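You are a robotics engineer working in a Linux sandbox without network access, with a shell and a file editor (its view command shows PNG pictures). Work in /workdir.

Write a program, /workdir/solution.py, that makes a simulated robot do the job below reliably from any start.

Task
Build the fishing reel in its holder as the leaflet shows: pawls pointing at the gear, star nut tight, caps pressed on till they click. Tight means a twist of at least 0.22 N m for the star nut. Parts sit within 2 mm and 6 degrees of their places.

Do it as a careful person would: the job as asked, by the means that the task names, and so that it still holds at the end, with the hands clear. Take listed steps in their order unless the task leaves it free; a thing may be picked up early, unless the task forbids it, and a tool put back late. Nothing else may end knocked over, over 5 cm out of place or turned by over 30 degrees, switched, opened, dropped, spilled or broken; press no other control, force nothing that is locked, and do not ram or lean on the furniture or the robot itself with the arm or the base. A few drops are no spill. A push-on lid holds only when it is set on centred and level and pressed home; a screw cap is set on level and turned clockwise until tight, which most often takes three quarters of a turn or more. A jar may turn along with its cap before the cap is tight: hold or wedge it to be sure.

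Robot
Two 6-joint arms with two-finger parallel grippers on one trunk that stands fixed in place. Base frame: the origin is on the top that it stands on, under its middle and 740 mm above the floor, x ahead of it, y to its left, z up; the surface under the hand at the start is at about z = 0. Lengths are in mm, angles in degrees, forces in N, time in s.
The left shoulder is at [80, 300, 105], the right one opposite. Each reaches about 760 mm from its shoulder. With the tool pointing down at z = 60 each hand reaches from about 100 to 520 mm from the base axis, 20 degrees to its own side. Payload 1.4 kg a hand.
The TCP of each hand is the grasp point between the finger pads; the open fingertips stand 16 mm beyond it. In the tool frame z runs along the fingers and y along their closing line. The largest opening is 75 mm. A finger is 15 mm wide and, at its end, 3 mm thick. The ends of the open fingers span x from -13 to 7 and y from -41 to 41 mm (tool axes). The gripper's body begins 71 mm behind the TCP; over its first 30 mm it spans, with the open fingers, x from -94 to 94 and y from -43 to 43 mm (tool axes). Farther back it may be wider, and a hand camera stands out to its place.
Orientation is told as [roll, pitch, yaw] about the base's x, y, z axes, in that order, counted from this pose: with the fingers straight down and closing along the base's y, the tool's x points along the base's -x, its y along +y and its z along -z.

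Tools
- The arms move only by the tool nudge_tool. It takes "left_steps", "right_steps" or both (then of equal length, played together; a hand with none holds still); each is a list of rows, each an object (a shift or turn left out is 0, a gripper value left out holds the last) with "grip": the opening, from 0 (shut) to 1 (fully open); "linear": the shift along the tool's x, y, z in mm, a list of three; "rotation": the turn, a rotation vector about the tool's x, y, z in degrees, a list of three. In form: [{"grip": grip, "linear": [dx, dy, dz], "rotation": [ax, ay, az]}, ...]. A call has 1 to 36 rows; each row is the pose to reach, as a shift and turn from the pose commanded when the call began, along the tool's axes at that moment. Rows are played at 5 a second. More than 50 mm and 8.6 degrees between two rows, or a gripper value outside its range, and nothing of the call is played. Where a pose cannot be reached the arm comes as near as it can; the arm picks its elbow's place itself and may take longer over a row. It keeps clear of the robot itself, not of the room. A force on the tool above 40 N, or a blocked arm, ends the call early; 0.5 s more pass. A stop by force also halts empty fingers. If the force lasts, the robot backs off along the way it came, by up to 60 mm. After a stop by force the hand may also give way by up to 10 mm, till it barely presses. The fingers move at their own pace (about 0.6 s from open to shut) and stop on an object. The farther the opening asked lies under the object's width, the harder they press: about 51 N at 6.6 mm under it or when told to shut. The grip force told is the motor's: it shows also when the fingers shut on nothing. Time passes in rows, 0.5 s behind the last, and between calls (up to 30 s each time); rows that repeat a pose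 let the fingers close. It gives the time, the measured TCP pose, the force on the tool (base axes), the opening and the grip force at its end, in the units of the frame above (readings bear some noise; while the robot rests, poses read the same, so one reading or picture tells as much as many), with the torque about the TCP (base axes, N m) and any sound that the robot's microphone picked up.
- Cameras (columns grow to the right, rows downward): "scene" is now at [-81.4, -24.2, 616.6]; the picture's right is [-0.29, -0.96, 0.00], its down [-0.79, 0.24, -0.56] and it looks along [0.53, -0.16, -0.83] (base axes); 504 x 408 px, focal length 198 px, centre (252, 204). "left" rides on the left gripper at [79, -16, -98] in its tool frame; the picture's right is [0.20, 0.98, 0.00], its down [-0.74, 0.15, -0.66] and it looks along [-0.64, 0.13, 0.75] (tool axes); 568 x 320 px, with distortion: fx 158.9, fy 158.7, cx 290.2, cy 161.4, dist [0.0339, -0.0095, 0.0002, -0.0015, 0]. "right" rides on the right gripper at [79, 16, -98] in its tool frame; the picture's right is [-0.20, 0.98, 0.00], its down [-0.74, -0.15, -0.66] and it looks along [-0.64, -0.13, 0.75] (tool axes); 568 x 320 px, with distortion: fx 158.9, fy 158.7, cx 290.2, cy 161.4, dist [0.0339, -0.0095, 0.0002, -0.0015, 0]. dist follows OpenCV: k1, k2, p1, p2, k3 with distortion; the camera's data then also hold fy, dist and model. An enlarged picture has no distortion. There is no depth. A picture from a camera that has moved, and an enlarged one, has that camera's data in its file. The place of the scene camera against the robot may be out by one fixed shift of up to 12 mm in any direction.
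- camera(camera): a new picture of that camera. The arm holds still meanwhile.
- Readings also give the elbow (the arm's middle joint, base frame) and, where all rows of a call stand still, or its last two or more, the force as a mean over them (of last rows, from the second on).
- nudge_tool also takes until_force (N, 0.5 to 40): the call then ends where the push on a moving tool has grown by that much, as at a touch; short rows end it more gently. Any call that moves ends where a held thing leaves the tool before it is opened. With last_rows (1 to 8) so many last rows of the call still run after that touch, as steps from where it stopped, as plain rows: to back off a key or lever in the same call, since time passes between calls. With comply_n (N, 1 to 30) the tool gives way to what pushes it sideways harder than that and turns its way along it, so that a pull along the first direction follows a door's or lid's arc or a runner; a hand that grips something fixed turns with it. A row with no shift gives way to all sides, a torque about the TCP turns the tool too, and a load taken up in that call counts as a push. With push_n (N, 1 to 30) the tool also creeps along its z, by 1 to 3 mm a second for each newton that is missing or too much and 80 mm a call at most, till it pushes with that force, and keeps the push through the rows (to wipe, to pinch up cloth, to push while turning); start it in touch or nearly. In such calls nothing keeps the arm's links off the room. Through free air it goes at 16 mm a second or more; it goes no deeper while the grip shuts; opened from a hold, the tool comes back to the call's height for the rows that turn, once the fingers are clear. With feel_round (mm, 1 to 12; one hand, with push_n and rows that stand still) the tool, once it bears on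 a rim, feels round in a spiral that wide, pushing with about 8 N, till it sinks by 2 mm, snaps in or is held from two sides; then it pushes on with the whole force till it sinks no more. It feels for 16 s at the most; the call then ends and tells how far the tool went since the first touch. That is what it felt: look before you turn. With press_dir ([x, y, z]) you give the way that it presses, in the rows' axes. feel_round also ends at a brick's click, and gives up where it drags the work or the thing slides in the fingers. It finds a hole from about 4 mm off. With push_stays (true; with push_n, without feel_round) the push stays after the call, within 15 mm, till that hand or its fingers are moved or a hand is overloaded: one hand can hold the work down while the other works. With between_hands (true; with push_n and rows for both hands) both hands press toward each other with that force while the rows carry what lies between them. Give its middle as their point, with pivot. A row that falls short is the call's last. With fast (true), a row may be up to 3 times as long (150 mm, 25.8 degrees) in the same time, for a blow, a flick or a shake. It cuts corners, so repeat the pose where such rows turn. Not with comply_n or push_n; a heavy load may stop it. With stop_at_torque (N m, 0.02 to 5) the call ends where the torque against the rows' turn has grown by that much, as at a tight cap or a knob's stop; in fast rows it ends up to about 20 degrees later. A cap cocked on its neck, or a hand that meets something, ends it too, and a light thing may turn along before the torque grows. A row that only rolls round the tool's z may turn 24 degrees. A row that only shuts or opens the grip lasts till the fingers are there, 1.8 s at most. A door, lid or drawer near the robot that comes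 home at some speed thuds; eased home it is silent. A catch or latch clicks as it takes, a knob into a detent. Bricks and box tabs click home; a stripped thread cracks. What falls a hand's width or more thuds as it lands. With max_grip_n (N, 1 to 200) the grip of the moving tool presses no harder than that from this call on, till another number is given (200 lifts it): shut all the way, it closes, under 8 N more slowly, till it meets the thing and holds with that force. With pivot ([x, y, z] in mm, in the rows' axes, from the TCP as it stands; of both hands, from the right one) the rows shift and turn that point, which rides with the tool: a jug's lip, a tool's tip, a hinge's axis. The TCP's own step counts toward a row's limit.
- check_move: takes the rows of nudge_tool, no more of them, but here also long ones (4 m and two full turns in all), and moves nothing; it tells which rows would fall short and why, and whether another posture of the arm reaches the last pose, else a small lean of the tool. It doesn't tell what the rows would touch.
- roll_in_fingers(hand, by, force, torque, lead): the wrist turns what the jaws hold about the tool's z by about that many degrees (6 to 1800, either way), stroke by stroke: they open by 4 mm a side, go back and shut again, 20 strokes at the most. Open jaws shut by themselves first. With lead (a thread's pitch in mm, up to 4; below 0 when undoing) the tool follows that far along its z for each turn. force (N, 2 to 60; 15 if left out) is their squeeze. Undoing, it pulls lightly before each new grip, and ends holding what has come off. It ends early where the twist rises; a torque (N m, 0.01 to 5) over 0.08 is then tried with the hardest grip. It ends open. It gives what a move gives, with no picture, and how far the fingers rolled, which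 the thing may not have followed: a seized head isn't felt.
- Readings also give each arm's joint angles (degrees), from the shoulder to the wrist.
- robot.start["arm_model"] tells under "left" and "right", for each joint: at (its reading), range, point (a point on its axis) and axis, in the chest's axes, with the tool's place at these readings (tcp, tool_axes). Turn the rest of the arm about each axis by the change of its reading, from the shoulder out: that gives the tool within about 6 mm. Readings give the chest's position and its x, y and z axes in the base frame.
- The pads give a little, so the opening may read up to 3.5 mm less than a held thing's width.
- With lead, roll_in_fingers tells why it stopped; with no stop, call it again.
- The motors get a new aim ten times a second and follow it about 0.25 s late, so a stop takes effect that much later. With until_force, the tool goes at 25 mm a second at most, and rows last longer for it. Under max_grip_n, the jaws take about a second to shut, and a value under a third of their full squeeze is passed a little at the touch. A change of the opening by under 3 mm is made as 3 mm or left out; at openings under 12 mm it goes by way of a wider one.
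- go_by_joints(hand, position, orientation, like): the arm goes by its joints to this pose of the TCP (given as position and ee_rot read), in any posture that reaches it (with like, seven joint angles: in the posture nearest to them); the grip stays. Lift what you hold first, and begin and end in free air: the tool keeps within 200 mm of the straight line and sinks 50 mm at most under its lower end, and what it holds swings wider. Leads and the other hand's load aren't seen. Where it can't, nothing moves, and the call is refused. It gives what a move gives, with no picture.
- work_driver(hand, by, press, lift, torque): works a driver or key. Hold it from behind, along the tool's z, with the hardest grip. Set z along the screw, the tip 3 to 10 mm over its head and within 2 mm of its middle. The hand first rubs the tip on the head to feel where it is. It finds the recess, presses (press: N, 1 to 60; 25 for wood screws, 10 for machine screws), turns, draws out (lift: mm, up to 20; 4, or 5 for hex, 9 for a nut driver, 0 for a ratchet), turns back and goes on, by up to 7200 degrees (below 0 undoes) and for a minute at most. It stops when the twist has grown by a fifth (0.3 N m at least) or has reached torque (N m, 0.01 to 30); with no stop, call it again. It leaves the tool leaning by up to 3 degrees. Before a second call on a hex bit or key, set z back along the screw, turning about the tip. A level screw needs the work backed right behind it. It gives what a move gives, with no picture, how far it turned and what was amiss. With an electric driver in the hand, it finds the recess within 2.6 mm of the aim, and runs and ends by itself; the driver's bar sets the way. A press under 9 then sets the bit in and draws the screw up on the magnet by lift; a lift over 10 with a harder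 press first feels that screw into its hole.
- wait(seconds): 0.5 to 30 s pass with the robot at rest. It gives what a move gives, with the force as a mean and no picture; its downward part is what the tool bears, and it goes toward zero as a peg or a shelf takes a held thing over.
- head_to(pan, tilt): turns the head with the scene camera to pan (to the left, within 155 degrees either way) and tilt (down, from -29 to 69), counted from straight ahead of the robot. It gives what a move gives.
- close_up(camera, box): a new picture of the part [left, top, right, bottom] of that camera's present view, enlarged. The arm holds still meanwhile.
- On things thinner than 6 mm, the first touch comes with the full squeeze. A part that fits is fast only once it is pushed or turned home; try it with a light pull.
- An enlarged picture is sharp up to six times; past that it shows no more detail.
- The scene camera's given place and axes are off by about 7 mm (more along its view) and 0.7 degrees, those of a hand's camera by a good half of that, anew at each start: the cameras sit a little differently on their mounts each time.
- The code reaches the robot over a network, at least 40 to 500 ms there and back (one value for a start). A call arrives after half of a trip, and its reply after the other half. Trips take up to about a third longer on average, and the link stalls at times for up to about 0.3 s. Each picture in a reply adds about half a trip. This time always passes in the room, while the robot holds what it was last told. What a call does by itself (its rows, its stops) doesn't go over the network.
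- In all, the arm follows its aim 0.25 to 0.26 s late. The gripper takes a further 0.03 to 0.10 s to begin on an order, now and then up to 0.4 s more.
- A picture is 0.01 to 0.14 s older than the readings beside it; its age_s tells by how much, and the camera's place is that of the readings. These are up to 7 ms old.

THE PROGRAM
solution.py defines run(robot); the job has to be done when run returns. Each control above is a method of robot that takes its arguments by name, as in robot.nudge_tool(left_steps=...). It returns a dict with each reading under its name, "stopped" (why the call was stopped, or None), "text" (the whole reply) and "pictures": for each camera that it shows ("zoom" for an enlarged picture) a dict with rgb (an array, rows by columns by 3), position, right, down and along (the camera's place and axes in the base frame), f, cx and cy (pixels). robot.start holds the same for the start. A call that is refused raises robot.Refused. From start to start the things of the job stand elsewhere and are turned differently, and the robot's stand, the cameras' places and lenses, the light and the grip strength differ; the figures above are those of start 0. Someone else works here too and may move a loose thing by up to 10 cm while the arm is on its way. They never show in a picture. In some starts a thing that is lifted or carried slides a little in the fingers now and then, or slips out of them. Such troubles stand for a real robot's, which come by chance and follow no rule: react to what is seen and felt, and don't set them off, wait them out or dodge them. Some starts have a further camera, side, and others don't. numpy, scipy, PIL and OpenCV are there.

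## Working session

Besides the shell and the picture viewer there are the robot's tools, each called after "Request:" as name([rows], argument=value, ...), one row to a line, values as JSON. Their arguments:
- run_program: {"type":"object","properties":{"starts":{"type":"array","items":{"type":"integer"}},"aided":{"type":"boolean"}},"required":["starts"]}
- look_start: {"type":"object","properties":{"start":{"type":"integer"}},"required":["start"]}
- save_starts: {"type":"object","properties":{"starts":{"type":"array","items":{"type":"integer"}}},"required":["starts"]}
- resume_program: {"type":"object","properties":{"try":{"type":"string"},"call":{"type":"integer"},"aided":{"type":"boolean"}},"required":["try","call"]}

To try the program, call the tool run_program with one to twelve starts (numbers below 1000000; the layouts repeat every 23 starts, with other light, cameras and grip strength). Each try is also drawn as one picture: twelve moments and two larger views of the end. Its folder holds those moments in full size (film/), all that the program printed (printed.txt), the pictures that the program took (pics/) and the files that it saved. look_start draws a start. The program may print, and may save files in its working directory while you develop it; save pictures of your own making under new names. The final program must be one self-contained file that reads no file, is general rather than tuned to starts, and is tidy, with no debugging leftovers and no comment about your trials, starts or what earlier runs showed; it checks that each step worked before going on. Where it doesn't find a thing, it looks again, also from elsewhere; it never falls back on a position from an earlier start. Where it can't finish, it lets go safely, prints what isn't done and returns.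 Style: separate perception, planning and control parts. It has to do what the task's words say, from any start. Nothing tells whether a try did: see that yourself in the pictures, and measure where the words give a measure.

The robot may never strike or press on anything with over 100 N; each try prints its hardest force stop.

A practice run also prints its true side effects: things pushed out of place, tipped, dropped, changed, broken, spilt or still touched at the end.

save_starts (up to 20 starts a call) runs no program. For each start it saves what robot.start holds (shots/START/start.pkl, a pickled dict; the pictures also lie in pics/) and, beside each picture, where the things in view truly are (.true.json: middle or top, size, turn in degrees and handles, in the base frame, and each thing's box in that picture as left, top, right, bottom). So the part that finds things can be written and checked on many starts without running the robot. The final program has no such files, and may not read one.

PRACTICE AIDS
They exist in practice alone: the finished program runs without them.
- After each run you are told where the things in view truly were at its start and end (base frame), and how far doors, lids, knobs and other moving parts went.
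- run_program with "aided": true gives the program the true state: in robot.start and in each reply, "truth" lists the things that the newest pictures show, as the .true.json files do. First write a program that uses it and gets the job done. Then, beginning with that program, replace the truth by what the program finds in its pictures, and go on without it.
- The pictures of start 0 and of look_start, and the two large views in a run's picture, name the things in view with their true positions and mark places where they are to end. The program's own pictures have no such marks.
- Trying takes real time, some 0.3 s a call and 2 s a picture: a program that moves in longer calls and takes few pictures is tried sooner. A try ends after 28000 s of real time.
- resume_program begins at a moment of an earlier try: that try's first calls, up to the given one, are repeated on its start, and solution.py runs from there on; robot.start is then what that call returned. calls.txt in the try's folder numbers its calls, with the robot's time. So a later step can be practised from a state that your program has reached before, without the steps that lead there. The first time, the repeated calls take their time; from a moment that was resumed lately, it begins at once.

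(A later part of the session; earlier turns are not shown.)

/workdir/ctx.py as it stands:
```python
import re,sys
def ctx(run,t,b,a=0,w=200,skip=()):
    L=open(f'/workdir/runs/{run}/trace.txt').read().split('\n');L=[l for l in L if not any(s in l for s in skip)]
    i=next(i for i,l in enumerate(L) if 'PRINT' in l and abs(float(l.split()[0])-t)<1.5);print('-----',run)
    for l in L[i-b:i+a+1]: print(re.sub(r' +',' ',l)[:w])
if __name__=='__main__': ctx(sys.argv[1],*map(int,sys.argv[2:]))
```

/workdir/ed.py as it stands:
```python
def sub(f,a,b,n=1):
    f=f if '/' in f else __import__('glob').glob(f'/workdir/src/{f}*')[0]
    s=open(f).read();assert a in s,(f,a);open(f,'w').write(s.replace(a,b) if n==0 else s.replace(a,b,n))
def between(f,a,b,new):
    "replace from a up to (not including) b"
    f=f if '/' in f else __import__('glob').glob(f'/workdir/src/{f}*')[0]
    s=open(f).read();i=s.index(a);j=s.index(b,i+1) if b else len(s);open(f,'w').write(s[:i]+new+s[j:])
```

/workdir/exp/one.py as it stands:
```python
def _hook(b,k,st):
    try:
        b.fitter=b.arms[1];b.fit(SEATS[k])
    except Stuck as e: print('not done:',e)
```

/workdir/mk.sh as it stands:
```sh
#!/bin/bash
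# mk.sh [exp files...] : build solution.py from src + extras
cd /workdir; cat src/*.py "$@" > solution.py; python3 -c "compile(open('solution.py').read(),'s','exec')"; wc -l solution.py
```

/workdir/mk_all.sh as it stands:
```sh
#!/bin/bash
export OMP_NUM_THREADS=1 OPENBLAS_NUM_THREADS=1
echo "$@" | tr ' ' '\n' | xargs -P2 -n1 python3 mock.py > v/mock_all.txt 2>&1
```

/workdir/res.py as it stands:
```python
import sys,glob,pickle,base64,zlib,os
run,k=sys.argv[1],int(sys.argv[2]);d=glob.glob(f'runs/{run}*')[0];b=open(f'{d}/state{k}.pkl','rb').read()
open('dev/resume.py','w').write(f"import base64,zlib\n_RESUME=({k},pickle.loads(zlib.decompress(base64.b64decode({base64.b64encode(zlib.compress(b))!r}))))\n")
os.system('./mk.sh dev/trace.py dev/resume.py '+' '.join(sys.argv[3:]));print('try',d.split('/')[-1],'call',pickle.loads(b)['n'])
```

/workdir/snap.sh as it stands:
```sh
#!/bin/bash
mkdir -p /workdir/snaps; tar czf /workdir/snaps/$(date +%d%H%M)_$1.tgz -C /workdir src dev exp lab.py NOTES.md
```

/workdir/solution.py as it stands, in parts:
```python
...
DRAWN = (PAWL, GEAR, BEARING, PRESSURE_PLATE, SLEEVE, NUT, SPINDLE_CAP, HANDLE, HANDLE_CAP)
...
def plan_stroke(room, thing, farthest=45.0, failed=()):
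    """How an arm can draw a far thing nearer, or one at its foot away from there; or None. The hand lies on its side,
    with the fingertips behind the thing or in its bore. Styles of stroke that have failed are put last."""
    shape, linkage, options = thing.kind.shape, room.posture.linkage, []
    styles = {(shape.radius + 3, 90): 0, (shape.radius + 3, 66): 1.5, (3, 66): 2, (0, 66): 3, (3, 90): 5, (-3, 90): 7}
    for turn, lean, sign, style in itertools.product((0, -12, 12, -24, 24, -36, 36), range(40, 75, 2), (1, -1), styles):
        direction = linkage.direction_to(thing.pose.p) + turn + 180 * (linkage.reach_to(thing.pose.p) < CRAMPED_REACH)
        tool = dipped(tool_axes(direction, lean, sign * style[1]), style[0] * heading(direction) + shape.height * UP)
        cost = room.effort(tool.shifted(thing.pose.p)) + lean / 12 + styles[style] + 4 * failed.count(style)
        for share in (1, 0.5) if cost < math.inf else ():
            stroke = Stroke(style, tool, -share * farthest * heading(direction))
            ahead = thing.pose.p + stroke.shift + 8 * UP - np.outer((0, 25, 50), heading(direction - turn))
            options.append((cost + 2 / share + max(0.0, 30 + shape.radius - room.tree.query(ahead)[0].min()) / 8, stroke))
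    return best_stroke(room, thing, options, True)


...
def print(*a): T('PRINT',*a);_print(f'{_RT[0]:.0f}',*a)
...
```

```bash
cd /workdir && grep -n "def draw" -A75 src/70_job.py | head -200; diff -r snaps/ctx18a/src src 2>/dev/null | head -120 || ls snaps/ctx18a
```

```text
326:    def draw(self, arm, thing, least, most):
327-        """Draws a thing over the table, stroke by stroke, till its reach is within bounds; tells if there was a stroke."""
328-        def beyond():
329-            return max(least - arm.linkage.reach_to(thing.pose.p), arm.linkage.reach_to(thing.pose.p) - most)
330-
331-        failed, longest = [], 25.0 if thing.kind in LYING_ROUNDS else 45.0
332-        for count in range(8):
333-            left, room = beyond(), self.room(arm, [thing])
334-            stroke = thing.kind.upright in DRAWN and left > 0 and plan_stroke(room, thing, min(left + 20, longest), failed)
335-            if not stroke:
336-                return count > 0
337-            if not self.drag(arm, thing, stroke):
338-                break
339-            if beyond() > left - 6:
340-                failed.append(stroke.style)
341-        return True
342-
343-    def drag(self, arm, thing, stroke):
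344-        """Makes a stroke on a thing; tells whether the thing is found again after it."""
345-        self.go(arm, arm.posture.nearest_joints(stroke.poses(thing)[0].raised(STROKE_CLEARANCE))[0], 0.0)
346-        for height in (14, 7):
347-            if not self.sight(arm, thing, 3.5):
348-                raise Trouble(f"the {thing.kind.name} isn't where it was")
349-            arm.settle(stroke.poses(thing)[0].raised(height), within=1.5, tries=2)
350-        for tool in stroke.poses(thing)[::2]:
351-            arm.slide(tool, 5.0, free=False, push=LIGHT_PUSH)
352-        arm.slide(arm.tool.raised(20), free=False)
353-        thing.pose, thing.unsure = thing.pose.shifted(0.6 * stroke.shift), 12.0
354-        return bool(self.sight(arm, thing, 3.0, yaw_play=15.0))
355-
356-    def in_the_way(self, arm, thing):
357-        """The loose thing that most keeps a hand from taking or drawing a thing, or None."""
358-        near = self.scene.near(thing.pose.p, 260, [thing])
359-        loose = [other for other in near if other.state == LOOSE and other.kind is not WASHER]
360-        grasp = first_grasp(self.room(arm, loose), thing)
361-        stroke = None if grasp else plan_stroke(self.room(arm, loose + [thing]), thing)
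362-        tools = [thing.pose @ grasp.part.inverse()] if grasp else stroke.poses(thing) if stroke else []
363-        shapes = hand_shape(round(grasp.opening) if grasp else 0), camera_shape(arm.linkage.sign)
364-
365-        def distance(other):
366-            points = other.pose(other.kind.shape.cloud)
367-            return min([FAR] + [shape.distances(tool.inverse()(points)).min() for tool in tools for shape in shapes])
368-
369-        return min((other for other in loose if distance(other) < 25), key=distance, default=None)
370-
371-    def make_handy(self, arm, thing, goal, suits=lambda pose: True, away_from=None, depth=0):
372-        """Takes one step toward having a thing where it suits: draws it along, carries it, or clears its neighbour away.
373-
374-        Tells whether there was such a step.
375-        """
376-        def spots(reach):
377-            return free_spots(self.scene, thing, arm.linkage, goal, reach, away_from)[:6]
378-
379-        reach = arm.linkage.reach_to(thing.pose.p)
380-        bounds = min(reach + 25, CRAMPED_REACH), max(reach - 25, SHORTEST_STROKE_REACH)
381-        if (self.draw(arm, thing, 0.0, EASY_REACH) or self.carry_to(arm, thing, spots(320), suits)
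382-                or reach > 590 and self.carry_to(arm, thing, spots(480))
383-                or first_grasp(self.room(arm), thing) is None and self.draw(arm, thing, *bounds)):
384-            return True
385-        blocker = self.in_the_way(arm, thing)
386-        if blocker is None or depth > 2:
387-            stroke = None if first_grasp(self.room(arm), thing) else plan_freeing(self.room(arm, [thing]), thing)
388-            if stroke and not self.drag(arm, thing, stroke):
389-                self.forget(thing)
390-            return bool(stroke)
391-        helper = self.handiest_arm(blocker)
392-        return self.make_handy(helper, self.confirm(helper, blocker), goal, away_from=thing.pose.p, depth=depth + 1)
393-
394-    def stand_up(self, arm, thing, goal):
395-        """Takes one step toward having a tipped part upright: raises it by about a quarter turn, or lays it handy for that.
396-
397-        Tells whether there was such a step.
398-        """
399-        room = self.room(arm)
400-        grasp = righting_grasp(room, thing)
401-        if grasp is None:
```

```bash
cd /workdir && ls snaps | tail -5; ls snaps/ctx18a* | head; sed -n 340,380p src/55_planning.py; sed -n 394,425p src/70_job.py
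```

```text
040243_ctx14b.tgz
040315_ctx15a.tgz
040517_ctx16a.tgz
040636_ctx17a.tgz
040827_ctx18a.tgz
def plan_press(room, kind, place, rise):
    """The tool's pose with its fingertips on top of a part in its place, or None."""
    height, options = min(kind.shape.height, 36.0) if kind is SPOOL else kind.shape.height, []
    for way, lean in itertools.product(ALL_WAYS, LEANS):
        tool = place @ Hold((), 0, height).tool(way, lean).shifted(0.17 * np.sign(lean) * min(abs(lean), 24) * heading(way))
        options.append((abs(lean - 3) / 12 + room.effort(tool) + room.effort(tool.raised(rise)), tool))
    for cost, tool in sorted(options, key=lambda option: option[0]):
        if cost < math.inf and room.tightness(tool, PRESSING_GAPS[kind] + 3, 5.0, 1.5) < math.inf:
            return tool
    return None


class Stroke:
    """A pose of the shut hand on a thing, told from the thing's foot, and the shift that draws the thing along."""

    def __init__(self, style, tool, shift):
        self.style, self.tool, self.shift = style, tool, shift

    def poses(self, thing):
        return [self.tool.shifted(thing.pose.p + share * self.shift) for share in (0, 0.5, 1)]


def dipped(axes, point):
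    """The pose of the shut hand with some axes whose lowest corner is just under a point."""
    corners = fingertips(0)[fingertips(0)[:, 2] > 0] @ axes.T
    return Pose(point - UP - corners[corners[:, 2] < corners[:, 2].min() + 0.3].mean(0), axes)


def best_stroke(room, thing, options, with_thing):
    """Of some strokes with their costs, the best that has room for the hand, and for the thing if that is asked; or None."""
    for least, (cost, stroke) in itertools.product((6.0, 1.5), sorted(options, key=lambda option: option[0])):
        tools = stroke.poses(thing)
        load = (thing.kind.shape, tools[0].inverse() @ thing.pose) if with_thing else None
        if cost < math.inf and all(room.around_hand(tool, 0, load=load) > least and room.effort(tool) < math.inf
                                   and room.around_arm(room.posture.nearest_joints(tool)[0]) > 3 and room.admits(tool, 0)
                                   for tool in tools) and room.effort(tools[0].raised(STROKE_CLEARANCE), -FAR) < math.inf:
            return stroke
    return None


def plan_stroke(room, thing, farthest=45.0, failed=()):
    def stand_up(self, arm, thing, goal):
        """Takes one step toward having a tipped part upright: raises it by about a quarter turn, or lays it handy for that.

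        Tells whether there was such a step.
        """
        room = self.room(arm)
        grasp = righting_grasp(room, thing)
        if grasp is None:
            return self.make_handy(arm, thing, goal, lambda pose: righting_grasp(room, Thing(thing.kind, pose)))
        self.pick(arm, thing, grasp)
        room, spots = self.room(arm), free_spots(self.scene, thing, arm.linkage, goal)[:4]
        for (kind, raised), spot in itertools.product(raised_grasps(thing.kind, grasp), spots):
            if settings_of(room, kind, raised, Pose(spot), 10, 0, turns=ALL_WAYS):
                thing.kind, arm.grasp = kind, raised
                self.set_down(arm, Pose(spot), ALL_WAYS)
                self.forget(thing)
                return True
        raise Trouble(f"the {thing.kind.name} can't be stood up")

    def set_down(self, arm, place, turns=None):
        """Sets the load down on the table."""
        setting = settings_of(self.room(arm), arm.load.kind, arm.grasp, place, 10, TABLE_DROP, turns=turns, slack=1.0)
        if setting is None:
            raise Trouble(f"the {arm.load.kind.name} can't be set down")
        place = place @ Pose(R=rot_z(setting.turn))
        self.go(arm, arm.posture.nearest_joints(place.raised(18) @ arm.grasp.part.inverse())[0])
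        self.check_load(arm)
        tool = place @ arm.grasp.part.inverse()
        arm.slide(tool.raised(6))
        arm.touch_down(tool.raised(3), 12.0 - setting.short)
        arm.relax()
        thing = arm.loadls: cannot access 'snaps/ctx18a*': No such file or directory
```

```bash
cd /workdir && python3 - <<'E'
from ed import *
sub('55','''    styles = {(shape.radius + 3, 90): 0, (shape.radius + 3, 66): 1.5, (3, 66): 2, (0, 66): 3, (3, 90): 5, (-3, 90): 7}
''','''    styles = {(shape.radius + 3, 90): 0, (shape.radius + 3, 66): 1.5}
    if thing.kind in DRAWN:
        styles.update({(3, 66): 4 if shape.height > shape.radius else 2, (0, 66): 3, (3, 90): 5, (-3, 90): 7})
''')
E
./mk.sh && python3 - <<'E'
import solution as s
for k in s.DRAWN: print(k.name, k.shape.radius, k.shape.height)
for k in s.LYING_ROUNDS: print(k.name, k.shape.radius, k.shape.height)
E
python3 res.py 046_start161 9 exp/one.py
```

```text
3346 solution.py
pawl 15.2 9.0
gear 16.85 9.0
bearing 12.000000000000002 8.0
pressure plate 17.15 8.0
sleeve 10.000000000000002 12.0
star nut 22.0 11.0
spindle cap 9.500000000000002 13.0
handle 9.0 25.0
handle cap 8.0 13.0
tipped bearing 12.551759219042282 23.79467667297145
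tipped sleeve 11.588627671750157 19.82889722747621
tipped handle 15.358059641917897 17.84600750472859
tipped spindle cap 11.443880587951545 18.837452366102397
tipped handle cap 10.254736780690678 15.863117781980968
3501 solution.py
try 046_start161 call 658
```

Request:
resume_program(try="046_start161", call=658, aided=true)

```text
start 161: the program ran to its end; ended at 1058 s after 281 calls; force stops 0; side effects: none; picture: runs/048_start161/film.png
truly, at the start (base frame, mm): reel back plate middle [184.0, -76.0, 49.0], turned 140.0 degrees; check pawl middle [107.0, 82.0, 5.0], turned -32.0 degrees; ratchet gear middle [70.0, 152.0, 5.0], turned 41.0 degrees; ball bearing middle [520.0, -95.0, 4.0], turned 180.0 degrees; line spool middle [628.0, -484.0, 29.0], turned 125.0 degrees; ball bearing middle [349.0, -14.0, 4.0], turned -120.0 degrees; cork washer middle [633.0, -281.0, 17.0], turned -59.0 degrees; pressure plate middle [353.0, -442.0, 4.0], turned 97.0 degrees; spacer sleeve middle [815.0, -326.0, 6.0], turned -22.0 degrees; reel handle middle [764.0, -285.0, 13.0], turned 85.0 degrees; reel handle middle [571.0, -165.0, 13.0], turned -42.0 degrees; line guard middle [391.0, -70.0, 21.0], turned 149.0 degrees; star nut middle [455.0, -388.0, 6.0], turned 153.0 degrees; spindle cap middle [687.0, -345.0, 7.0], turned 49.0 degrees; handle cap middle [493.0, -63.0, 7.0], turned 124.0 degrees; sea line box middle [354.0, 354.0, 55.0], turned -37.0 degrees
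truly, at the end (base frame, mm): reel back plate middle [402.0, -206.0, 67.0], turned -45.0 degrees; line spool middle [399.0, -209.0, 65.0], turned 155.0 degrees; cork washer middle [400.0, -210.0, 74.0], turned -45.0 degrees; pressure plate middle [400.0, -209.0, 79.0], turned 127.0 degrees; spacer sleeve middle [399.0, -209.0, 89.0], turned 105.0 degrees; reel handle middle [571.0, -165.0, 13.0], turned -42.0 degrees; line guard middle [391.0, -70.0, 21.0], turned 149.0 degrees; star nut middle [455.0, -388.0, 6.0], turned 153.0 degrees; spindle cap middle [682.0, -347.0, 7.0], turned 49.0 degrees; handle cap middle [493.0, -63.0, 7.0], turned 124.0 degrees; washer rest middle [633.0, -281.0, 8.0], turned -59.0 degrees; leaflet middle [639.0, 36.0, 133.0], turned -47.0 degrees; sea line box middle [354.0, 354.0, 55.0], turned -37.0 degrees
796 Once more: the sleeve isn't where it was
835 Once more: the arm was stopped on its way
908 Once more: the arm was stopped on its way
```

```bash
cd /workdir && python3 ctx.py 048_start161 796 25 3 200 | grep -v "TEXT stops"; echo ......; python3 ctx.py 048_start161 835 12 3 260 | grep -v "TEXT stops";  echo ......; python3 ctx.py 048_start161 908 12 3 260 | grep -v "TEXT stops"
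```

```text
----- 048_start161
 769.7 round #3 ['sleeve 0.65 [ 821.2 -331.3]', 'handle 0.61 [ 764.1 -288.1]'] err [ -0.3 0.2 -0.3 -1.5 0.7 -1.3 -11.2 1.4 2.3]
 771.6 plan sleeve None
 771.6 DRAG sleeve r 761 ('lean', 70, 'q', array([ -3, 83, 23, 4, -10, 71]), 'style', (0, 66), 'len', 45)
 773.3 travel right [[807, -332, 43]]
 777.5 follow #4 sleeve FAIL 0.69 262 tool [0. 0. 0.] [0. 0. 0.] thing [0. 0.] 0.00
 777.5 follow #5 sleeve ok ASTRAY 0.69 263 tool [ 5.6 -2.4 -15.5] [ 0.2 1.2 -0.1] thing [-1.1 0.2] -0.10
 779.3 slide [-8.7 2.6 6.1] miss [-0.2 -0.5 -1.5] 0.10 F [ 5.2 0.1 -0.9] tip z 14.90
 780.4 slide [0.2 0.5 1.5] miss [0.8 0.8 2.8] 0.20 F [-3.5 0. -0.3] tip z 19.25
 780.4 follow #6 sleeve FAIL 0.78 262 tool [0. 0. 0.] [0. 0. 0.] thing [0. 0.] 0.00
 780.4 follow #7 sleeve ok ASTRAY 0.78 262 tool [ 0.3 -2.4 13.5] [ 0.1 -0.9 -0.1] thing [0.1 0.2] 0.10
 782.4 slide [ -0.9 1.8 -23.4] miss [-0.4 0.4 4.9] 0.30 F [1.9 0. 0.9] tip z 14.24
 783.5 slide [ 0.4 -0.4 -4.8] miss [-0.1 -0.2 1.3] 0.10 F [-4.5 -0.7 1.2] tip z 10.76
 783.5 TRUTH spacer sleeve (816.0, -326.0, 6.0) -22.00
 784.9 slide [ 0.1 0.2 -8.4] miss [-1.6 0.6 -3.4] 0.80 F [-3.5 0.9 2.4] tip z -0.88 push 3.00
 784.9 TRUTH spacer sleeve (801.0, -324.0, 10.0) -65.00 tilt 90
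 787.8 slide [-42.1 10.6 3.2] miss [ -3.7 -3.8 -12.2] 2.20 F [ 2.9 -1.5 3. ] tip z -9.64 push 3.00
 789.5 slide [ 0. 0. 20.] miss [ 0.4 2. -2.9] 0.20 F [-0.5 0.6 -1.6] tip z 7.44
 789.5 follow #8 sleeve FAIL 0.52 66 tool [0. 0. 0.] [0. 0. 0.] thing [0. 0.] 0.00
 789.5 follow #9 sleeve FAIL ASTRAY 0.60 113 tool [0. 0. 0.] [0. 0. 0.] thing [0. 0.] 0.00
 789.5 follow #10 sleeve FAIL 0.52 66 tool [0. 0. 0.] [0. 0. 0.] thing [0. 0.] 0.00
 789.5 plan sleeve None
 789.5 travel right [[664, -319, 156]]
 795.7 follow #11 sleeve FAIL 0.71 65 tool [0. 0. 0.] [0. 0. 0.] thing [0. 0.] 0.00
 795.7 follow #12 handle ok 0.73 201 tool [-1.7 0.4 0.4] [0.1 0.4 0. ] thing [0.4 0. ] -0.00
 795.7 round #13 ['handle 0.61 [ 764.5 -288. ]'] err [-0.5 0.2 -0.3 -0.8 0.7 -1. -5. -1.3 3.4]
 795.7 PRINT Once more: the sleeve isn't where it was
 795.7 travel right [[664, -319, 150]]
 797.9 follow #14 spindle cap ok 0.96 32 tool [ 1.4 1. -0.1] [ 0. -0.1 0.1] thing [-3. -2.8] -0.00
 797.9 follow #15 handle ok 0.67 126 tool [ 0.1 0.1 -0.5] [ 0. -0. 0.1] thing [ 0.4 -0.5] 0.00
......
----- 048_start161
 818.6 follow #22 tipped sleeve 90 FAIL 0.28 103 tool [0. 0. 0.] [0. 0. 0.] thing [0. 0.] 0.00
 818.6 follow #23 tipped sleeve 90 FAIL ASTRAY 0.33 140 tool [0. 0. 0.] [0. 0. 0.] thing [0. 0.] 0.00
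 818.6 follow #24 tipped sleeve 90 FAIL 0.28 103 tool [0. 0. 0.] [0. 0. 0.] thing [0. 0.] 0.00
 818.6 STOOD True 90
 818.6 plan tipped sleeve 90 None
 820.5 travel right [[664, -322, 159]]
 824.6 follow #25 tipped sleeve 90 FAIL 0.33 106 tool [0. 0. 0.] [0. 0. 0.] thing [0. 0.] 0.00
 824.6 follow #26 handle ok 0.74 201 tool [ 0.2 -1.5 0.3] [-0.2 0.1 -0.3] thing [-0. 1.6] -0.00
 824.6 round #27 ['handle 0.61 [ 768.5 -287.7]', 'sleeve 0.73 [ 789.6 -312.4]'] err [-0.3 0. -0.3 -1.1 0.5 -1.4 -3.5 -1. 0.2]
 826.9 plan sleeve None
 826.9 DRAG sleeve r 729 ('lean', 58, 'q', array([-7, 80, 23, 21, 15, 80]), 'style', (-3, 90), 'len', 45)
 830.8 travel right [[774, -315, 43]]
 835.1 PRINT Once more: the arm was stopped on its way
 835.1 plan sleeve None
 835.1 TRUTH spacer sleeve (780.0, -310.0, 6.0) -165.00 tilt 180
 835.1 TRUTH spindle cap (682.0, -347.0, 7.0) 49.00
......
----- 048_start161
 894.9 slide [ 2. -0.2 -5.3] miss [0.4 0. 6.8] 0.80 F [-0.1 0.2 0.8] tip z 24.41
 896.0 slide [-0.3 -0. -6.6] miss [-0.1 -0.3 0.9] 0.20 F [-2.6 0.1 0.9] tip z 18.65
 896.0 TRUTH spacer sleeve (767.0, -318.0, 10.0) 91.00 tilt 91
 897.5 slide [ 0.1 0.3 -7.9] miss [-1.3 0.3 -5.1] 0.60 F [-1.6 -0.1 3.6] tip z 5.73 push 3.00
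 897.5 TRUTH spacer sleeve (745.0, -317.0, 10.0) 85.00 tilt 90
 899.5 slide [-23. 5.7 5. ] miss [ 0.5 -1.7 -4.2] 0.60 F [ 3.2 -0.2 2.2] tip z 6.64 push 3.00
 899.5 TRUTH spacer sleeve (742.0, -316.0, 10.0) 84.00 tilt 90
 901.2 slide [ 0. 0. 20.] miss [-0.5 -0.6 -2.6] 0.40 F [ 0.6 0.3 -1.2] tip z 24.11
 901.2 follow #41 tipped sleeve 90 ok 0.72 132 tool [0.2 0.1 0.8] [ 0. -0.1 -0. ] thing [-9.4 1.2] -1.80
 901.2 DRAG tipped sleeve 90 r 691 ('lean', 48, 'q', array([ 3, 69, 35, 28, -3, -86]), 'style', (14.588627671750157, 90), 'len', 24)
 901.2 travel right [[284, -307, 60], [755, -319, 53]]
 906.6 TEXT right hand out of reach, approached as far as the arm can: row 19 (row 19: the arm would meet the robot's body; short by 6.0 mm and 0.0 degrees)
 907.6 PRINT Once more: the arm was stopped on its way
 907.6 plan tipped sleeve 90 None
 909.3 travel right [[716, -318, 84]]
 914.1 follow #42 spindle cap ok 0.85 79 tool [-0.7 -0.8 -0.7] [0.1 0.3 0. ] thing [-0. 1.4] -0.00
```

```bash
cd /workdir && ./mk.sh dev/trace.py && ./mk_all.sh 0 5 15 21 22 7; cut -c1-220 v/mock_all.txt | tail -40
```

```text
3495 solution.py
5 OK holder r [609, 356] grips 11 down press sleev star  spind line  hi []  cpu 52
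0 OK holder r [611, 352] grips 11 down spool sleev spind handl hi ['cork washer31']  cpu 55
15 OK holder r [612, 352] grips 11 down pawl pawl spind handl hi []  cpu 64
21 OK holder r [530, 255] grips 11 down gear line  hi []  cpu 64
22 OK holder r [289, 476] grips 11 down pawl handl line  hi []  cpu 70
7 OK holder r [324, 551] grips 11 down back  pawl gear spind hi []  cpu 74
```

```bash
cd /workdir && ./snap.sh ctx19a && wc -l solution.py
```

```text
3495 solution.py
```

Request:
run_program(starts=[207,208,210,212,213,215,216,218,219,221,223,228], aided=true)

```text
start 207: the program ran to its end; ended at 2288 s after 1496 calls; force stops 0; side effects: none; picture: runs/049_start207/film.png
truly, at the start (base frame, mm): reel back plate middle [184.0, -76.0, 49.0], turned 140.0 degrees; check pawl middle [107.0, 82.0, 5.0], turned -32.0 degrees; ratchet gear middle [70.0, 152.0, 5.0], turned 41.0 degrees; ball bearing middle [520.0, -95.0, 4.0], turned 180.0 degrees; line spool middle [628.0, -484.0, 29.0], turned 125.0 degrees; ball bearing middle [349.0, -14.0, 4.0], turned -120.0 degrees; cork washer middle [633.0, -281.0, 17.0], turned -59.0 degrees; pressure plate middle [353.0, -442.0, 4.0], turned 97.0 degrees; spacer sleeve middle [815.0, -326.0, 6.0], turned -22.0 degrees; reel handle middle [764.0, -285.0, 13.0], turned 85.0 degrees; reel handle middle [571.0, -165.0, 13.0], turned -42.0 degrees; line guard middle [391.0, -70.0, 21.0], turned 149.0 degrees; star nut middle [455.0, -388.0, 6.0], turned 153.0 degrees; spindle cap middle [687.0, -345.0, 7.0], turned 49.0 degrees; handle cap middle [256.0, 100.0, 7.0], turned -21.0 degrees; handle cap middle [493.0, -63.0, 7.0], turned 124.0 degrees
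truly, at the end (base frame, mm): reel back plate middle [402.0, -206.0, 67.0], turned -46.0 degrees; ball bearing middle [400.0, -208.0, 68.0], turned 164.0 degrees; line spool middle [399.0, -208.0, 64.0], turned 132.0 degrees; ball bearing middle [399.0, -208.0, 38.0], turned -162.0 degrees; cork washer middle [400.0, -208.0, 73.0], turned -65.0 degrees; pressure plate middle [399.0, -209.0, 79.0], turned 119.0 degrees; spacer sleeve middle [399.0, -208.0, 89.0], turned -50.0 degrees; reel handle middle [426.0, -238.0, 72.0], turned 34.0 degrees; reel handle middle [371.0, -177.0, 72.0], turned -44.0 degrees; line guard middle [351.0, -256.0, 44.0], turned 134.0 degrees; star nut middle [399.0, -208.0, 100.0], turned 102.0 degrees; spindle cap middle [399.0, -208.0, 115.0], turned 29.0 degrees; handle cap middle [372.0, -178.0, 92.0], turned -38.0 degrees; handle cap middle [427.0, -239.0, 92.0], turned 106.0 degrees; sea line box middle [354.0, 354.0, 55.0], turned -37.0 degrees
383 Once more: the pawl isn't where it was
2276 The reel is built.

start 208: the program ran to its end; ended at 1780 s after 1513 calls; force stops 0; side effects: none; picture: runs/049_start208/film.png
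truly, at the start (base frame, mm): reel back plate middle [142.0, -58.0, 49.0], turned -1.0 degrees; check pawl middle [152.0, 119.0, 5.0], turned 76.0 degrees; check pawl middle [417.0, -47.0, 5.0], turned 173.0 degrees; ratchet gear middle [297.0, 140.0, 5.0], turned 104.0 degrees; ball bearing middle [359.0, 70.0, 4.0], turned 59.0 degrees; line spool middle [160.0, -623.0, 29.0], turned -78.0 degrees; ball bearing middle [393.0, -137.0, 4.0], turned -74.0 degrees; cork washer middle [449.0, -244.0, 17.0], turned -52.0 degrees; pressure plate middle [453.0, -369.0, 4.0], turned 41.0 degrees; spacer sleeve middle [366.0, -270.0, 6.0], turned 124.0 degrees; reel handle middle [422.0, -609.0, 13.0], turned 94.0 degrees; reel handle middle [354.0, -446.0, 13.0], turned 14.0 degrees; line guard middle [432.0, 88.0, 21.0], turned -158.0 degrees; spindle cap middle [373.0, -528.0, 7.0], turned 153.0 degrees; handle cap middle [348.0, 0.0, 7.0], turned -53.0 degrees; handle cap middle [308.0, 52.0, 7.0], turned -42.0 degrees
truly, at the end (base frame, mm): reel back plate middle [289.0, -179.0, 67.0], turned -91.0 degrees; check pawl middle [285.0, -210.0, 29.0], turned 88.0 degrees; ball bearing middle [285.0, -179.0, 38.0], turned 44.0 degrees; line spool middle [285.0, -179.0, 65.0], turned 109.0 degrees; pressure plate middle [285.0, -179.0, 79.0], turned 85.0 degrees; reel handle middle [272.0, -140.0, 73.0], turned -113.0 degrees; reel handle middle [298.0, -218.0, 73.0], turned -11.0 degrees; line guard middle [217.0, -177.0, 44.0], turned 89.0 degrees; star nut middle [285.0, -179.0, 101.0], turned -31.0 degrees; spindle cap middle [285.0, -179.0, 115.0], turned -118.0 degrees; handle cap middle [298.0, -218.0, 92.0], turned -110.0 degrees; handle cap middle [272.0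, -140.0, 92.0], turned -66.0 degrees
1548 Once more: the line guard slipped out of the fingers
1770 The reel is built.

start 210: the program ran to its end; ended at 1524 s after 1400 calls; force stops 0; side effects: none; picture: runs/049_start210/film.png
truly, at the start (base frame, mm): reel back plate middle [176.0, 53.0, 49.0], turned -92.0 degrees; check pawl middle [224.0, 155.0, 5.0], turned 9.0 degrees; ratchet gear middle [328.0, 98.0, 5.0], turned -95.0 degrees; ball bearing middle [356.0, 169.0, 4.0], turned -161.0 degrees; line spool middle [439.0, -222.0, 29.0], turned -80.0 degrees; ball bearing middle [374.0, 302.0, 4.0], turned -15.0 degrees; cork washer middle [382.0, -405.0, 17.0], turned -121.0 degrees; pressure plate middle [478.0, -509.0, 4.0], turned -122.0 degrees; spacer sleeve middle [275.0, -358.0, 6.0], turned -170.0 degrees; reel handle middle [454.0, -384.0, 13.0], turned -107.0 degrees; reel handle middle [182.0, -266.0, 13.0], turned 77.0 degrees; line guard middle [467.0, 76.0, 21.0], turned 85.0 degrees; star nut middle [222.0, -601.0, 6.0], turned 140.0 degrees; spindle cap middle [288.0, -510.0, 7.0], turned -159.0 degrees; handle cap middle [416.0, 67.0, 7.0], turned -66.0 degrees; handle cap middle [490.0, 25.0, 7.0], turned -158.0 degrees
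truly, at the end (base frame, mm): reel back plate middle [289.0, -179.0, 67.0], turned -91.0 degrees; ratchet gear middle [285.0, -179.0, 30.0], turned -136.0 degrees; ball bearing middle [285.0, -179.0, 38.0], turned 166.0 degrees; line spool middle [285.0, -179.0, 65.0], turned -71.0 degrees; ball bearing middle [285.0, -179.0, 68.0], turned -90.0 degrees; pressure plate middle [285.0, -179.0, 79.0], turned -62.0 degrees; reel handle middle [272.0, -139.0, 73.0], turned -13.0 degrees; reel handle middle [299.0, -218.0, 73.0], turned 96.0 degrees; line guard middle [217.0, -177.0, 44.0], turned -91.0 degrees; star nut middle [285.0, -179.0, 101.0], turned -92.0 degrees; spindle cap middle [285.0, -179.0, 115.0], turned -83.0 degrees; handle cap middle [272.0, -140.0, 92.0], turned -75.0 degrees; handle cap middle [298.0, -218.0, 92.0], turned -171.0 degrees
621 Once more: the pressure plate slipped out of the fingers
1514 The reel is built.

start 212: the program ran to its end; ended at 1782 s after 1539 calls; force stops 0; side effects: none; picture: runs/049_start212/film.png
truly, at the start (base frame, mm): reel back plate middle [184.0, -128.0, 49.0], turned 112.0 degrees; ball bearing middle [393.0, -77.0, 4.0], turned 85.0 degrees; line spool middle [509.0, -408.0, 29.0], turned -160.0 degrees; cork washer middle [593.0, -258.0, 17.0], turned -43.0 degrees; pressure plate middle [647.0, -598.0, 4.0], turned 75.0 degrees; spacer sleeve middle [624.0, -210.0, 6.0], turned -47.0 degrees; reel handle middle [506.0, -570.0, 13.0], turned -18.0 degrees; reel handle middle [363.0, -469.0, 13.0], turned -25.0 degrees; handle cap middle [448.0, -46.0, 7.0], turned -42.0 degrees; sea line box middle [354.0, 354.0, 55.0], turned -37.0 degrees; leaflet middle [664.0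, -12.0, 133.0], turned -46.0 degrees
truly, at the end (base frame, mm): reel back plate middle [402.0, -205.0, 67.0], turned -46.0 degrees; line spool middle [399.0, -208.0, 65.0], turned 154.0 degrees; cork washer middle [400.0, -208.0, 74.0], turned -32.0 degrees; spacer sleeve middle [399.0, -207.0, 89.0], turned -50.0 degrees; reel handle middle [363.0, -190.0, 72.0], turned 27.0 degrees; line guard middle [350.0, -255.0, 44.0], turned 134.0 degrees; handle cap middle [436.0, -225.0, 92.0], turned -69.0 degrees
1774 The reel is built.

start 213: the program ran to its end; ended at 2089 s after 1601 calls; force stops 0; side effects: none; picture: runs/049_start213/film.png
truly, at the start (base frame, mm): reel back plate middle [273.0, 293.0, 49.0], turned 145.0 degrees; ratchet gear middle [333.0, 555.0, 5.0], turned 114.0 degrees; ball bearing middle [534.0, 518.0, 4.0], turned 91.0 degrees; line spool middle [295.0, -263.0, 29.0], turned -128.0 degrees; ball bearing middle [439.0, 335.0, 4.0], turned 38.0 degrees; cork washer middle [386.0, -11.0, 17.0], turned -112.0 degrees; pressure plate middle [103.0, 37.0, 4.0], turned -31.0 degrees; spacer sleeve middle [482.0, -244.0, 6.0], turned -19.0 degrees; reel handle middle [439.0, -90.0, 13.0], turned -94.0 degrees; reel handle middle [142.0, -102.0, 13.0], turned -113.0 degrees; line guard middle [248.0, 430.0, 21.0], turned 164.0 degrees; star nut middle [257.0, -116.0, 6.0], turned -140.0 degrees; spindle cap middle [439.0, -238.0, 7.0], turned -60.0 degrees; handle cap middle [539.0, 382.0, 7.0], turned 172.0 degrees; handle cap middle [455.0, 193.0, 7.0], turned -1.0 degrees; reel grease box middle [660.0, -300.0, 30.0], turned -92.0 degrees
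truly, at the end (base frame, mm): reel back plate middle [289.0, 121.0, 67.0], turned -91.0 degrees; ratchet gear middle [285.0, 121.0, 29.0], turned 10.0 degrees; ball bearing middle [285.0, 121.0, 68.0], turned 13.0 degrees; line spool middle [285.0, 120.0, 64.0], turned -88.0 degrees; ball bearing middle [285.0, 120.0, 38.0], turned -19.0 degrees; cork washer middle [285.0, 120.0, 73.0], turned -128.0 degrees; pressure plate middle [285.0, 121.0, 79.0], turned -24.0 degrees; line guard middle [217.0, 122.0, 44.0], turned 89.0 degrees; star nut middle [285.0, 121.0, 100.0], turned 117.0 degrees; spindle cap middle [285.0, 121.0, 115.0], turned -16.0 degrees; handle cap middle [286.0, 79.0, 92.0], turned 159.0 degrees; handle cap middle [283.0, 161.0, 92.0], turned -30.0 degrees
820 Once more: the bearing isn't between the fingers
1670 Once more: the handle isn't where it was
2076 The reel is built.

start 215: the program ran to its end; ended at 1828 s after 1501 calls; force stops 0; side effects: none; picture: runs/049_start215/film.png
truly, at the start (base frame, mm): reel back plate middle [257.0, 28.0, 49.0], turned 178.0 degrees; ratchet gear middle [306.0, 154.0, 5.0], turned -98.0 degrees; line spool middle [106.0, -468.0, 29.0], turned 114.0 degrees; ball bearing middle [485.0, 77.0, 4.0], turned 136.0 degrees; cork washer middle [404.0, -372.0, 17.0], turned -118.0 degrees; pressure plate middle [339.0, -528.0, 4.0], turned 166.0 degrees; spacer sleeve middle [395.0, -202.0, 6.0], turned 173.0 degrees; reel handle middle [333.0, -659.0, 13.0], turned 142.0 degrees; line guard middle [311.0, 232.0, 21.0], turned 122.0 degrees; star nut middle [241.0, -422.0, 6.0], turned 21.0 degrees; spindle cap middle [288.0, -477.0, 7.0], turned 113.0 degrees; handle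 cap middle [368.0, -66.0, 7.0], turned 7.0 degrees; handle cap middle [446.0, -217.0, 7.0], turned -17.0 degrees; washer rest middle [404.0, -372.0, 8.0], turned -118.0 degrees; leaflet middle [605.0, -199.0, 133.0], turned -89.0 degrees; sea line box middle [650.0, 250.0, 55.0], turned -82.0 degrees
truly, at the end (base frame, mm): reel back plate middle [289.0, -179.0, 67.0], turned -91.0 degrees; ratchet gear middle [285.0, -179.0, 29.0], turned -141.0 degrees; line spool middle [285.0, -179.0, 64.0], turned -89.0 degrees; ball bearing middle [285.0, -179.0, 68.0], turned 58.0 degrees; line guard middle [217.0, -178.0, 44.0], turned 89.0 degrees; star nut middle [285.0, -179.0, 100.0], turned 62.0 degrees
111 Once more: the pawl isn't where it was
205 Once more: the pawl isn't where it was
386 Once more: the tipped pawl 90 isn't where it was
1818 The reel is built.

start 216: the program ran to its end; ended at 2006 s after 1418 calls; force stops 0; side effects: none; picture: runs/049_start216/film.png
truly, at the start (base frame, mm): reel back plate middle [292.0, 389.0, 49.0], turned 36.0 degrees; check pawl middle [543.0, 375.0, 5.0], turned -83.0 degrees; ratchet gear middle [800.0, 451.0, 5.0], turned 116.0 degrees; ball bearing middle [665.0, 303.0, 4.0], turned 121.0 degrees; line spool middle [165.0, 75.0, 29.0], turned -117.0 degrees; ball bearing middle [431.0, 330.0, 4.0], turned 83.0 degrees; cork washer middle [434.0, 21.0, 17.0], turned -165.0 degrees; pressure plate middle [106.0, -55.0, 4.0], turned -143.0 degrees; spacer sleeve middle [335.0, -89.0, 6.0], turned -141.0 degrees; reel handle middle [76.0, -20.0, 13.0], turned -64.0 degrees; reel handle middle [291.0, -211.0, 13.0], turned -99.0 degrees; line guard middle [500.0, 332.0, 21.0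], turned 142.0 degrees; star nut middle [201.0, -129.0, 6.0], turned -76.0 degrees; spindle cap middle [33.0, -104.0, 7.0], turned -124.0 degrees; handle cap middle [503.0, 121.0, 7.0], turned 160.0 degrees; handle cap middle [529.0, 172.0, 7.0], turned 109.0 degrees
truly, at the end (base frame, mm): reel back plate middle [359.0, 164.0, 67.0], turned -135.0 degrees; check pawl middle [334.0, 145.0, 29.0], turned 44.0 degrees; ball bearing middle [356.0, 167.0, 68.0], turned 88.0 degrees; line spool middle [357.0, 167.0, 65.0], turned -115.0 degrees; ball bearing middle [356.0, 167.0, 38.0], turned 50.0 degrees; cork washer middle [356.0, 166.0, 74.0], turned -149.0 degrees; pressure plate middle [356.0, 166.0, 79.0], turned -81.0 degrees; reel handle middle [340.0, 129.0, 73.0], turned 153.0 degrees; reel handle middle [374.0, 204.0, 73.0], turned -113.0 degrees; line guard middle [309.0, 214.0, 44.0], turned 45.0 degrees; star nut middle [357.0, 166.0, 101.0], turned -15.0 degrees; spindle cap middle [357.0, 166.0, 115.0], turned -169.0 degrees; handle cap middle [339.0, 129.0, 92.0], turned 136.0 degrees; leaflet middle [-171.0, -833.0, 133.0], turned -135.0 degrees; lantern hood middle [-361.0, -544.0, 18.0], turned -135.0 degrees; wire guard middle [-410.0, -693.0, 48.0], turned -135.0 degrees
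528 Once more: the arm was stopped on its way
1994 The reel is built.

start 218: the program ran to its end; ended at 1540 s after 1405 calls; force stops 0; side effects: none; picture: runs/049_start218/film.png
truly, at the start (base frame, mm): reel back plate middle [274.0, 338.0, 49.0], turned -87.0 degrees; check pawl middle [502.0, 438.0, 5.0], turned -29.0 degrees; check pawl middle [581.0, 389.0, 5.0], turned -118.0 degrees; ratchet gear middle [576.0, 323.0, 5.0], turned 32.0 degrees; ball bearing middle [781.0, 350.0, 4.0], turned -79.0 degrees; line spool middle [123.0, 106.0, 29.0], turned -12.0 degrees; ball bearing middle [656.0, 252.0, 4.0], turned 144.0 degrees; cork washer middle [404.0, -52.0, 17.0], turned -133.0 degrees; pressure plate middle [228.0, -249.0, 4.0], turned 138.0 degrees; spacer sleeve middle [315.0, -80.0, 6.0], turned -80.0 degrees; reel handle middle [250.0, 139.0, 13.0], turned 158.0 degrees; reel handle middle [265.0, 56.0, 13.0], turned 50.0 degrees; line guard middle [459.0, 333.0, 21.0], turned 78.0 degrees; star nut middle [123.0, -56.0, 6.0], turned -25.0 degrees; spindle cap middle [163.0, -205.0, 7.0], turned -167.0 degrees; handle cap middle [620.0, 186.0, 7.0], turned -23.0 degrees
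truly, at the end (base frame, mm): reel back plate middle [360.0, 164.0, 67.0], turned -136.0 degrees; check pawl middle [335.0, 146.0, 29.0], turned 45.0 degrees; check pawl middle [380.0, 189.0, 29.0], turned -136.0 degrees; ratchet gear middle [357.0, 167.0, 30.0], turned -2.0 degrees; ball bearing middle [357.0, 167.0, 68.0], turned -106.0 degrees; line spool middle [357.0, 167.0, 65.0], turned 63.0 degrees; ball bearing middle [357.0, 167.0, 38.0], turned 102.0 degrees; cork washer middle [357.0, 167.0, 74.0], turned -106.0 degrees; pressure plate middle [358.0, 167.0, 79.0], turned -104.0 degrees; line guard middle [310.0, 216.0, 44.0], turned 44.0 degrees; star nut middle [357.0, 167.0, 101.0], turned 45.0 degrees; spindle cap middle [357.0, 167.0, 115.0], turned -137.0 degrees; handle cap middle [339.0, 130.0, 92.0], turned -154.0 degrees; leaflet middle [-171.0, -833.0, 133.0], turned -135.0 degrees; reel grease box middle [325.0, -396.0, 30.0], turned -137.0 degrees; lantern hood middle [-361.0, -544.0, 18.0], turned -135.0 degrees
277 Once more: the gear slipped out of the fingers
1531 The reel is built.

start 219: the program ran to its end; ended at 2525 s after 1840 calls; force stops 0; side effects: none; picture: runs/049_start219/film.png
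truly, at the start (base frame, mm): reel back plate middle [644.0, 414.0, 49.0], turned 135.0 degrees; check pawl middle [549.0, 505.0, 5.0], turned 43.0 degrees; ratchet gear middle [785.0, 312.0, 5.0], turned -136.0 degrees; ball bearing middle [779.0, 522.0, 4.0], turned -138.0 degrees; line spool middle [150.0, 110.0, 29.0], turned 67.0 degrees; ball bearing middle [692.0, 260.0, 4.0], turned -128.0 degrees; cork washer middle [399.0, 53.0, 17.0], turned -134.0 degrees; pressure plate middle [314.0, -162.0, 4.0], turned 52.0 degrees; spacer sleeve middle [229.0, 200.0, 6.0], turned -172.0 degrees; reel handle middle [335.0, -45.0, 13.0], turned -75.0 degrees; reel handle middle [163.0, 285.0, 13.0], turned 151.0 degrees; line guard middle [506.0, 448.0, 21.0], turned 0.0 degrees; star nut middle [279.0, -78.0, 6.0], turned 3.0 degrees; spindle cap middle [211.0, -211.0, 7.0], turned -180.0 degrees; handle cap middle [521.0, 210.0, 7.0], turned -164.0 degrees; reel grease box middle [325.0, -325.0, 30.0], turned -137.0 degrees
truly, at the end (base frame, mm): reel back plate middle [361.0, 235.0, 67.0], turned -136.0 degrees; check pawl middle [335.0, 216.0, 29.0], turned 45.0 degrees; ball bearing middle [358.0, 238.0, 68.0], turned 176.0 degrees; line spool middle [358.0, 238.0, 65.0], turned 64.0 degrees; pressure plate middle [358.0, 238.0, 79.0], turned 97.0 degrees; spacer sleeve middle [358.0, 237.0, 89.0], turned 175.0 degrees; reel handle middle [376.0, 274.0, 73.0], turned 66.0 degrees; reel handle middle [340.0, 201.0, 73.0], turned -25.0 degrees; line guard middle [311.0, 287.0, 44.0], turned 44.0 degrees; star nut middle [358.0, 238.0, 101.0], turned 44.0 degrees; spindle cap middle [358.0, 238.0, 115.0], turned -105.0 degrees; handle cap middle [340.0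, 201.0, 92.0], turned -175.0 degrees; leaflet middle [-172.0, -763.0, 133.0], turned -135.0 degrees; lantern hood middle [-361.0, -474.0, 18.0], turned -135.0 degrees; wire guard middle [-410.0, -622.0, 48.0], turned -135.0 degrees
1518 Once more: the cork washer isn't where it was
2515 The reel is built.

start 221: the program ran to its end; ended at 1551 s after 1411 calls; force stops 0; side effects: none; picture: runs/049_start221/film.png
truly, at the start (base frame, mm): reel back plate middle [283.0, -56.0, 49.0], turned 144.0 degrees; ratchet gear middle [230.0, 55.0, 5.0], turned 12.0 degrees; ball bearing middle [518.0, -33.0, 4.0], turned -66.0 degrees; line spool middle [245.0, -412.0, 29.0], turned -128.0 degrees; ball bearing middle [376.0, 87.0, 4.0], turned 37.0 degrees; cork washer middle [654.0, -231.0, 17.0], turned -65.0 degrees; pressure plate middle [803.0, -274.0, 4.0], turned 171.0 degrees; spacer sleeve middle [476.0, -356.0, 6.0], turned -77.0 degrees; reel handle middle [311.0, -286.0, 13.0], turned -98.0 degrees; reel handle middle [551.0, -538.0, 13.0], turned -55.0 degrees; line guard middle [168.0, -3.0, 21.0], turned -137.0 degrees; star nut middle [431.0, -445.0, 6.0], turned -55.0 degrees; handle cap middle [490.0, -74.0, 7.0], turned -85.0 degrees; handle cap middle [502.0, -265.0, 7.0], turned -47.0 degrees; sea line box middle [354.0, 354.0, 55.0], turned -37.0 degrees; washer rest middle [654.0, -231.0, 8.0], turned -65.0 degrees
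truly, at the end (base frame, mm): reel back plate middle [402.0, -205.0, 67.0], turned -46.0 degrees; ball bearing middle [399.0, -208.0, 68.0], turned -85.0 degrees; line spool middle [399.0, -208.0, 65.0], turned -26.0 degrees; ball bearing middle [399.0, -208.0, 38.0], turned -6.0 degrees; cork washer middle [399.0, -208.0, 74.0], turned -59.0 degrees; pressure plate middle [399.0, -208.0, 79.0], turned -154.0 degrees; reel handle middle [363.0, -190.0, 73.0], turned -76.0 degrees; line guard middle [350.0, -255.0, 44.0], turned 134.0 degrees; star nut middle [399.0, -208.0, 101.0], turned 14.0 degrees; spindle cap middle [399.0, -208.0, 115.0], turned 5.0 degrees; handle cap middle [362.0, -190.0, 92.0], turned -111.0 degrees
1542 The reel is built.

start 223: the program ran to its end; ended at 1802 s after 1382 calls; force stops 0; side effects: none; picture: runs/049_start223/film.png
truly, at the start (base frame, mm): reel back plate middle [515.0, 390.0, 49.0], turned -135.0 degrees; check pawl middle [385.0, 499.0, 5.0], turned 14.0 degrees; check pawl middle [408.0, 448.0, 5.0], turned -116.0 degrees; ratchet gear middle [607.0, 600.0, 5.0], turned -6.0 degrees; line spool middle [240.0, 133.0, 29.0], turned 130.0 degrees; ball bearing middle [541.0, 224.0, 4.0], turned -21.0 degrees; cork washer middle [343.0, 35.0, 17.0], turned -152.0 degrees; pressure plate middle [218.0, -174.0, 4.0], turned 113.0 degrees; spacer sleeve middle [175.0, -35.0, 6.0], turned 66.0 degrees; reel handle middle [433.0, 75.0, 13.0], turned 141.0 degrees; reel handle middle [64.0, 67.0, 13.0], turned 129.0 degrees; line guard middle [647.0, 319.0, 21.0], turned 119.0 degrees; star nut middle [29.0, 161.0, 6.0], turned 158.0 degrees; spindle cap middle [103.0, -151.0, 7.0],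 turned -24.0 degrees; handle cap middle [608.0, 294.0, 7.0], turned 70.0 degrees; handle cap middle [428.0, 358.0, 7.0], turned -142.0 degrees
truly, at the end (base frame, mm): reel back plate middle [360.0, 235.0, 67.0], turned -136.0 degrees; check pawl middle [379.0, 260.0, 29.0], turned -134.0 degrees; check pawl middle [335.0, 215.0, 29.0], turned 43.0 degrees; ratchet gear middle [356.0, 238.0, 30.0], turned -24.0 degrees; line spool middle [357.0, 237.0, 65.0], turned -115.0 degrees; pressure plate middle [357.0, 238.0, 79.0], turned 174.0 degrees; reel handle middle [339.0, 200.0, 73.0], turned 70.0 degrees; reel handle middle [374.0, 274.0, 72.0], turned -135.0 degrees; line guard middle [309.0, 286.0, 44.0], turned 44.0 degrees; star nut middle [357.0, 238.0, 101.0], turned -76.0 degrees; spindle cap middle [357.0, 238.0, 115.0], turned 80.0 degrees; handle cap middle [374.0, 275.0, 92.0], turned 61.0 degrees; handle cap middle [340.0, 200.0, 92.0], turned 178.0 degrees; leaflet middle [-171.0, -763.0, 133.0], turned -135.0 degrees; lantern hood middle [-361.0, -474.0, 18.0], turned -135.0 degrees; reel grease box middle [325.0, -325.0, 30.0], turned -137.0 degrees
1791 The reel is built.

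start 228: the program ran to its end; ended at 1510 s after 1331 calls; force stops 0; side effects: none; picture: runs/049_start228/film.png
truly, at the start (base frame, mm): reel back plate middle [190.0, -12.0, 49.0], turned -47.0 degrees; check pawl middle [136.0, 157.0, 5.0], turned -41.0 degrees; check pawl middle [352.0, 199.0, 5.0], turned 34.0 degrees; ratchet gear middle [418.0, 165.0, 5.0], turned 37.0 degrees; ball bearing middle [428.0, -100.0, 4.0], turned 149.0 degrees; line spool middle [241.0, -692.0, 29.0], turned -100.0 degrees; ball bearing middle [366.0, 3.0, 4.0], turned 59.0 degrees; cork washer middle [369.0, -374.0, 17.0], turned -84.0 degrees; pressure plate middle [436.0, -233.0, 4.0], turned -35.0 degrees; spacer sleeve middle [332.0, -278.0, 6.0], turned 47.0 degrees; reel handle middle [483.0, -543.0, 13.0], turned 64.0 degrees; reel handle middle [86.0, -588.0, 13.0], turned 176.0 degrees; line guard middle [353.0, 301.0, 21.0], turned 119.0 degrees; star nut middle [317.0, -513.0, 6.0], turned -169.0 degrees; spindle cap middle [318.0, -458.0, 7.0], turned -2.0 degrees; handle cap middle [329.0, 136.0, 7.0], turned -18.0 degrees
truly, at the end (base frame, mm): reel back plate middle [289.0, -179.0, 67.0], turned -91.0 degrees; check pawl middle [286.0, -148.0, 29.0], turned -90.0 degrees; ratchet gear middle [285.0, -179.0, 29.0], turned -27.0 degrees; ball bearing middle [285.0, -179.0, 38.0], turned 141.0 degrees; line spool middle [285.0, -179.0, 64.0], turned -85.0 degrees; ball bearing middle [285.0, -179.0, 68.0], turned 42.0 degrees; pressure plate middle [286.0, -179.0, 79.0], turned -35.0 degrees; reel handle middle [282.0, -139.0, 72.0], turned 173.0 degrees; reel handle middle [289.0, -220.0, 72.0], turned -163.0 degrees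; line guard middle [217.0, -177.0, 44.0], turned 89.0 degrees; star nut middle [285.0, -179.0, 100.0], turned 126.0 degrees; spindle cap middle [285.0, -179.0, 115.0], turned 72.0 degrees; handle cap middle [289.0, -220.0, 92.0], turned -73.0 degrees; handle cap middle [282.0, -138.0, 92.0], turned -43.0 degrees
610 Once more: the cork washer isn't where it was
1501 The reel is built.
```

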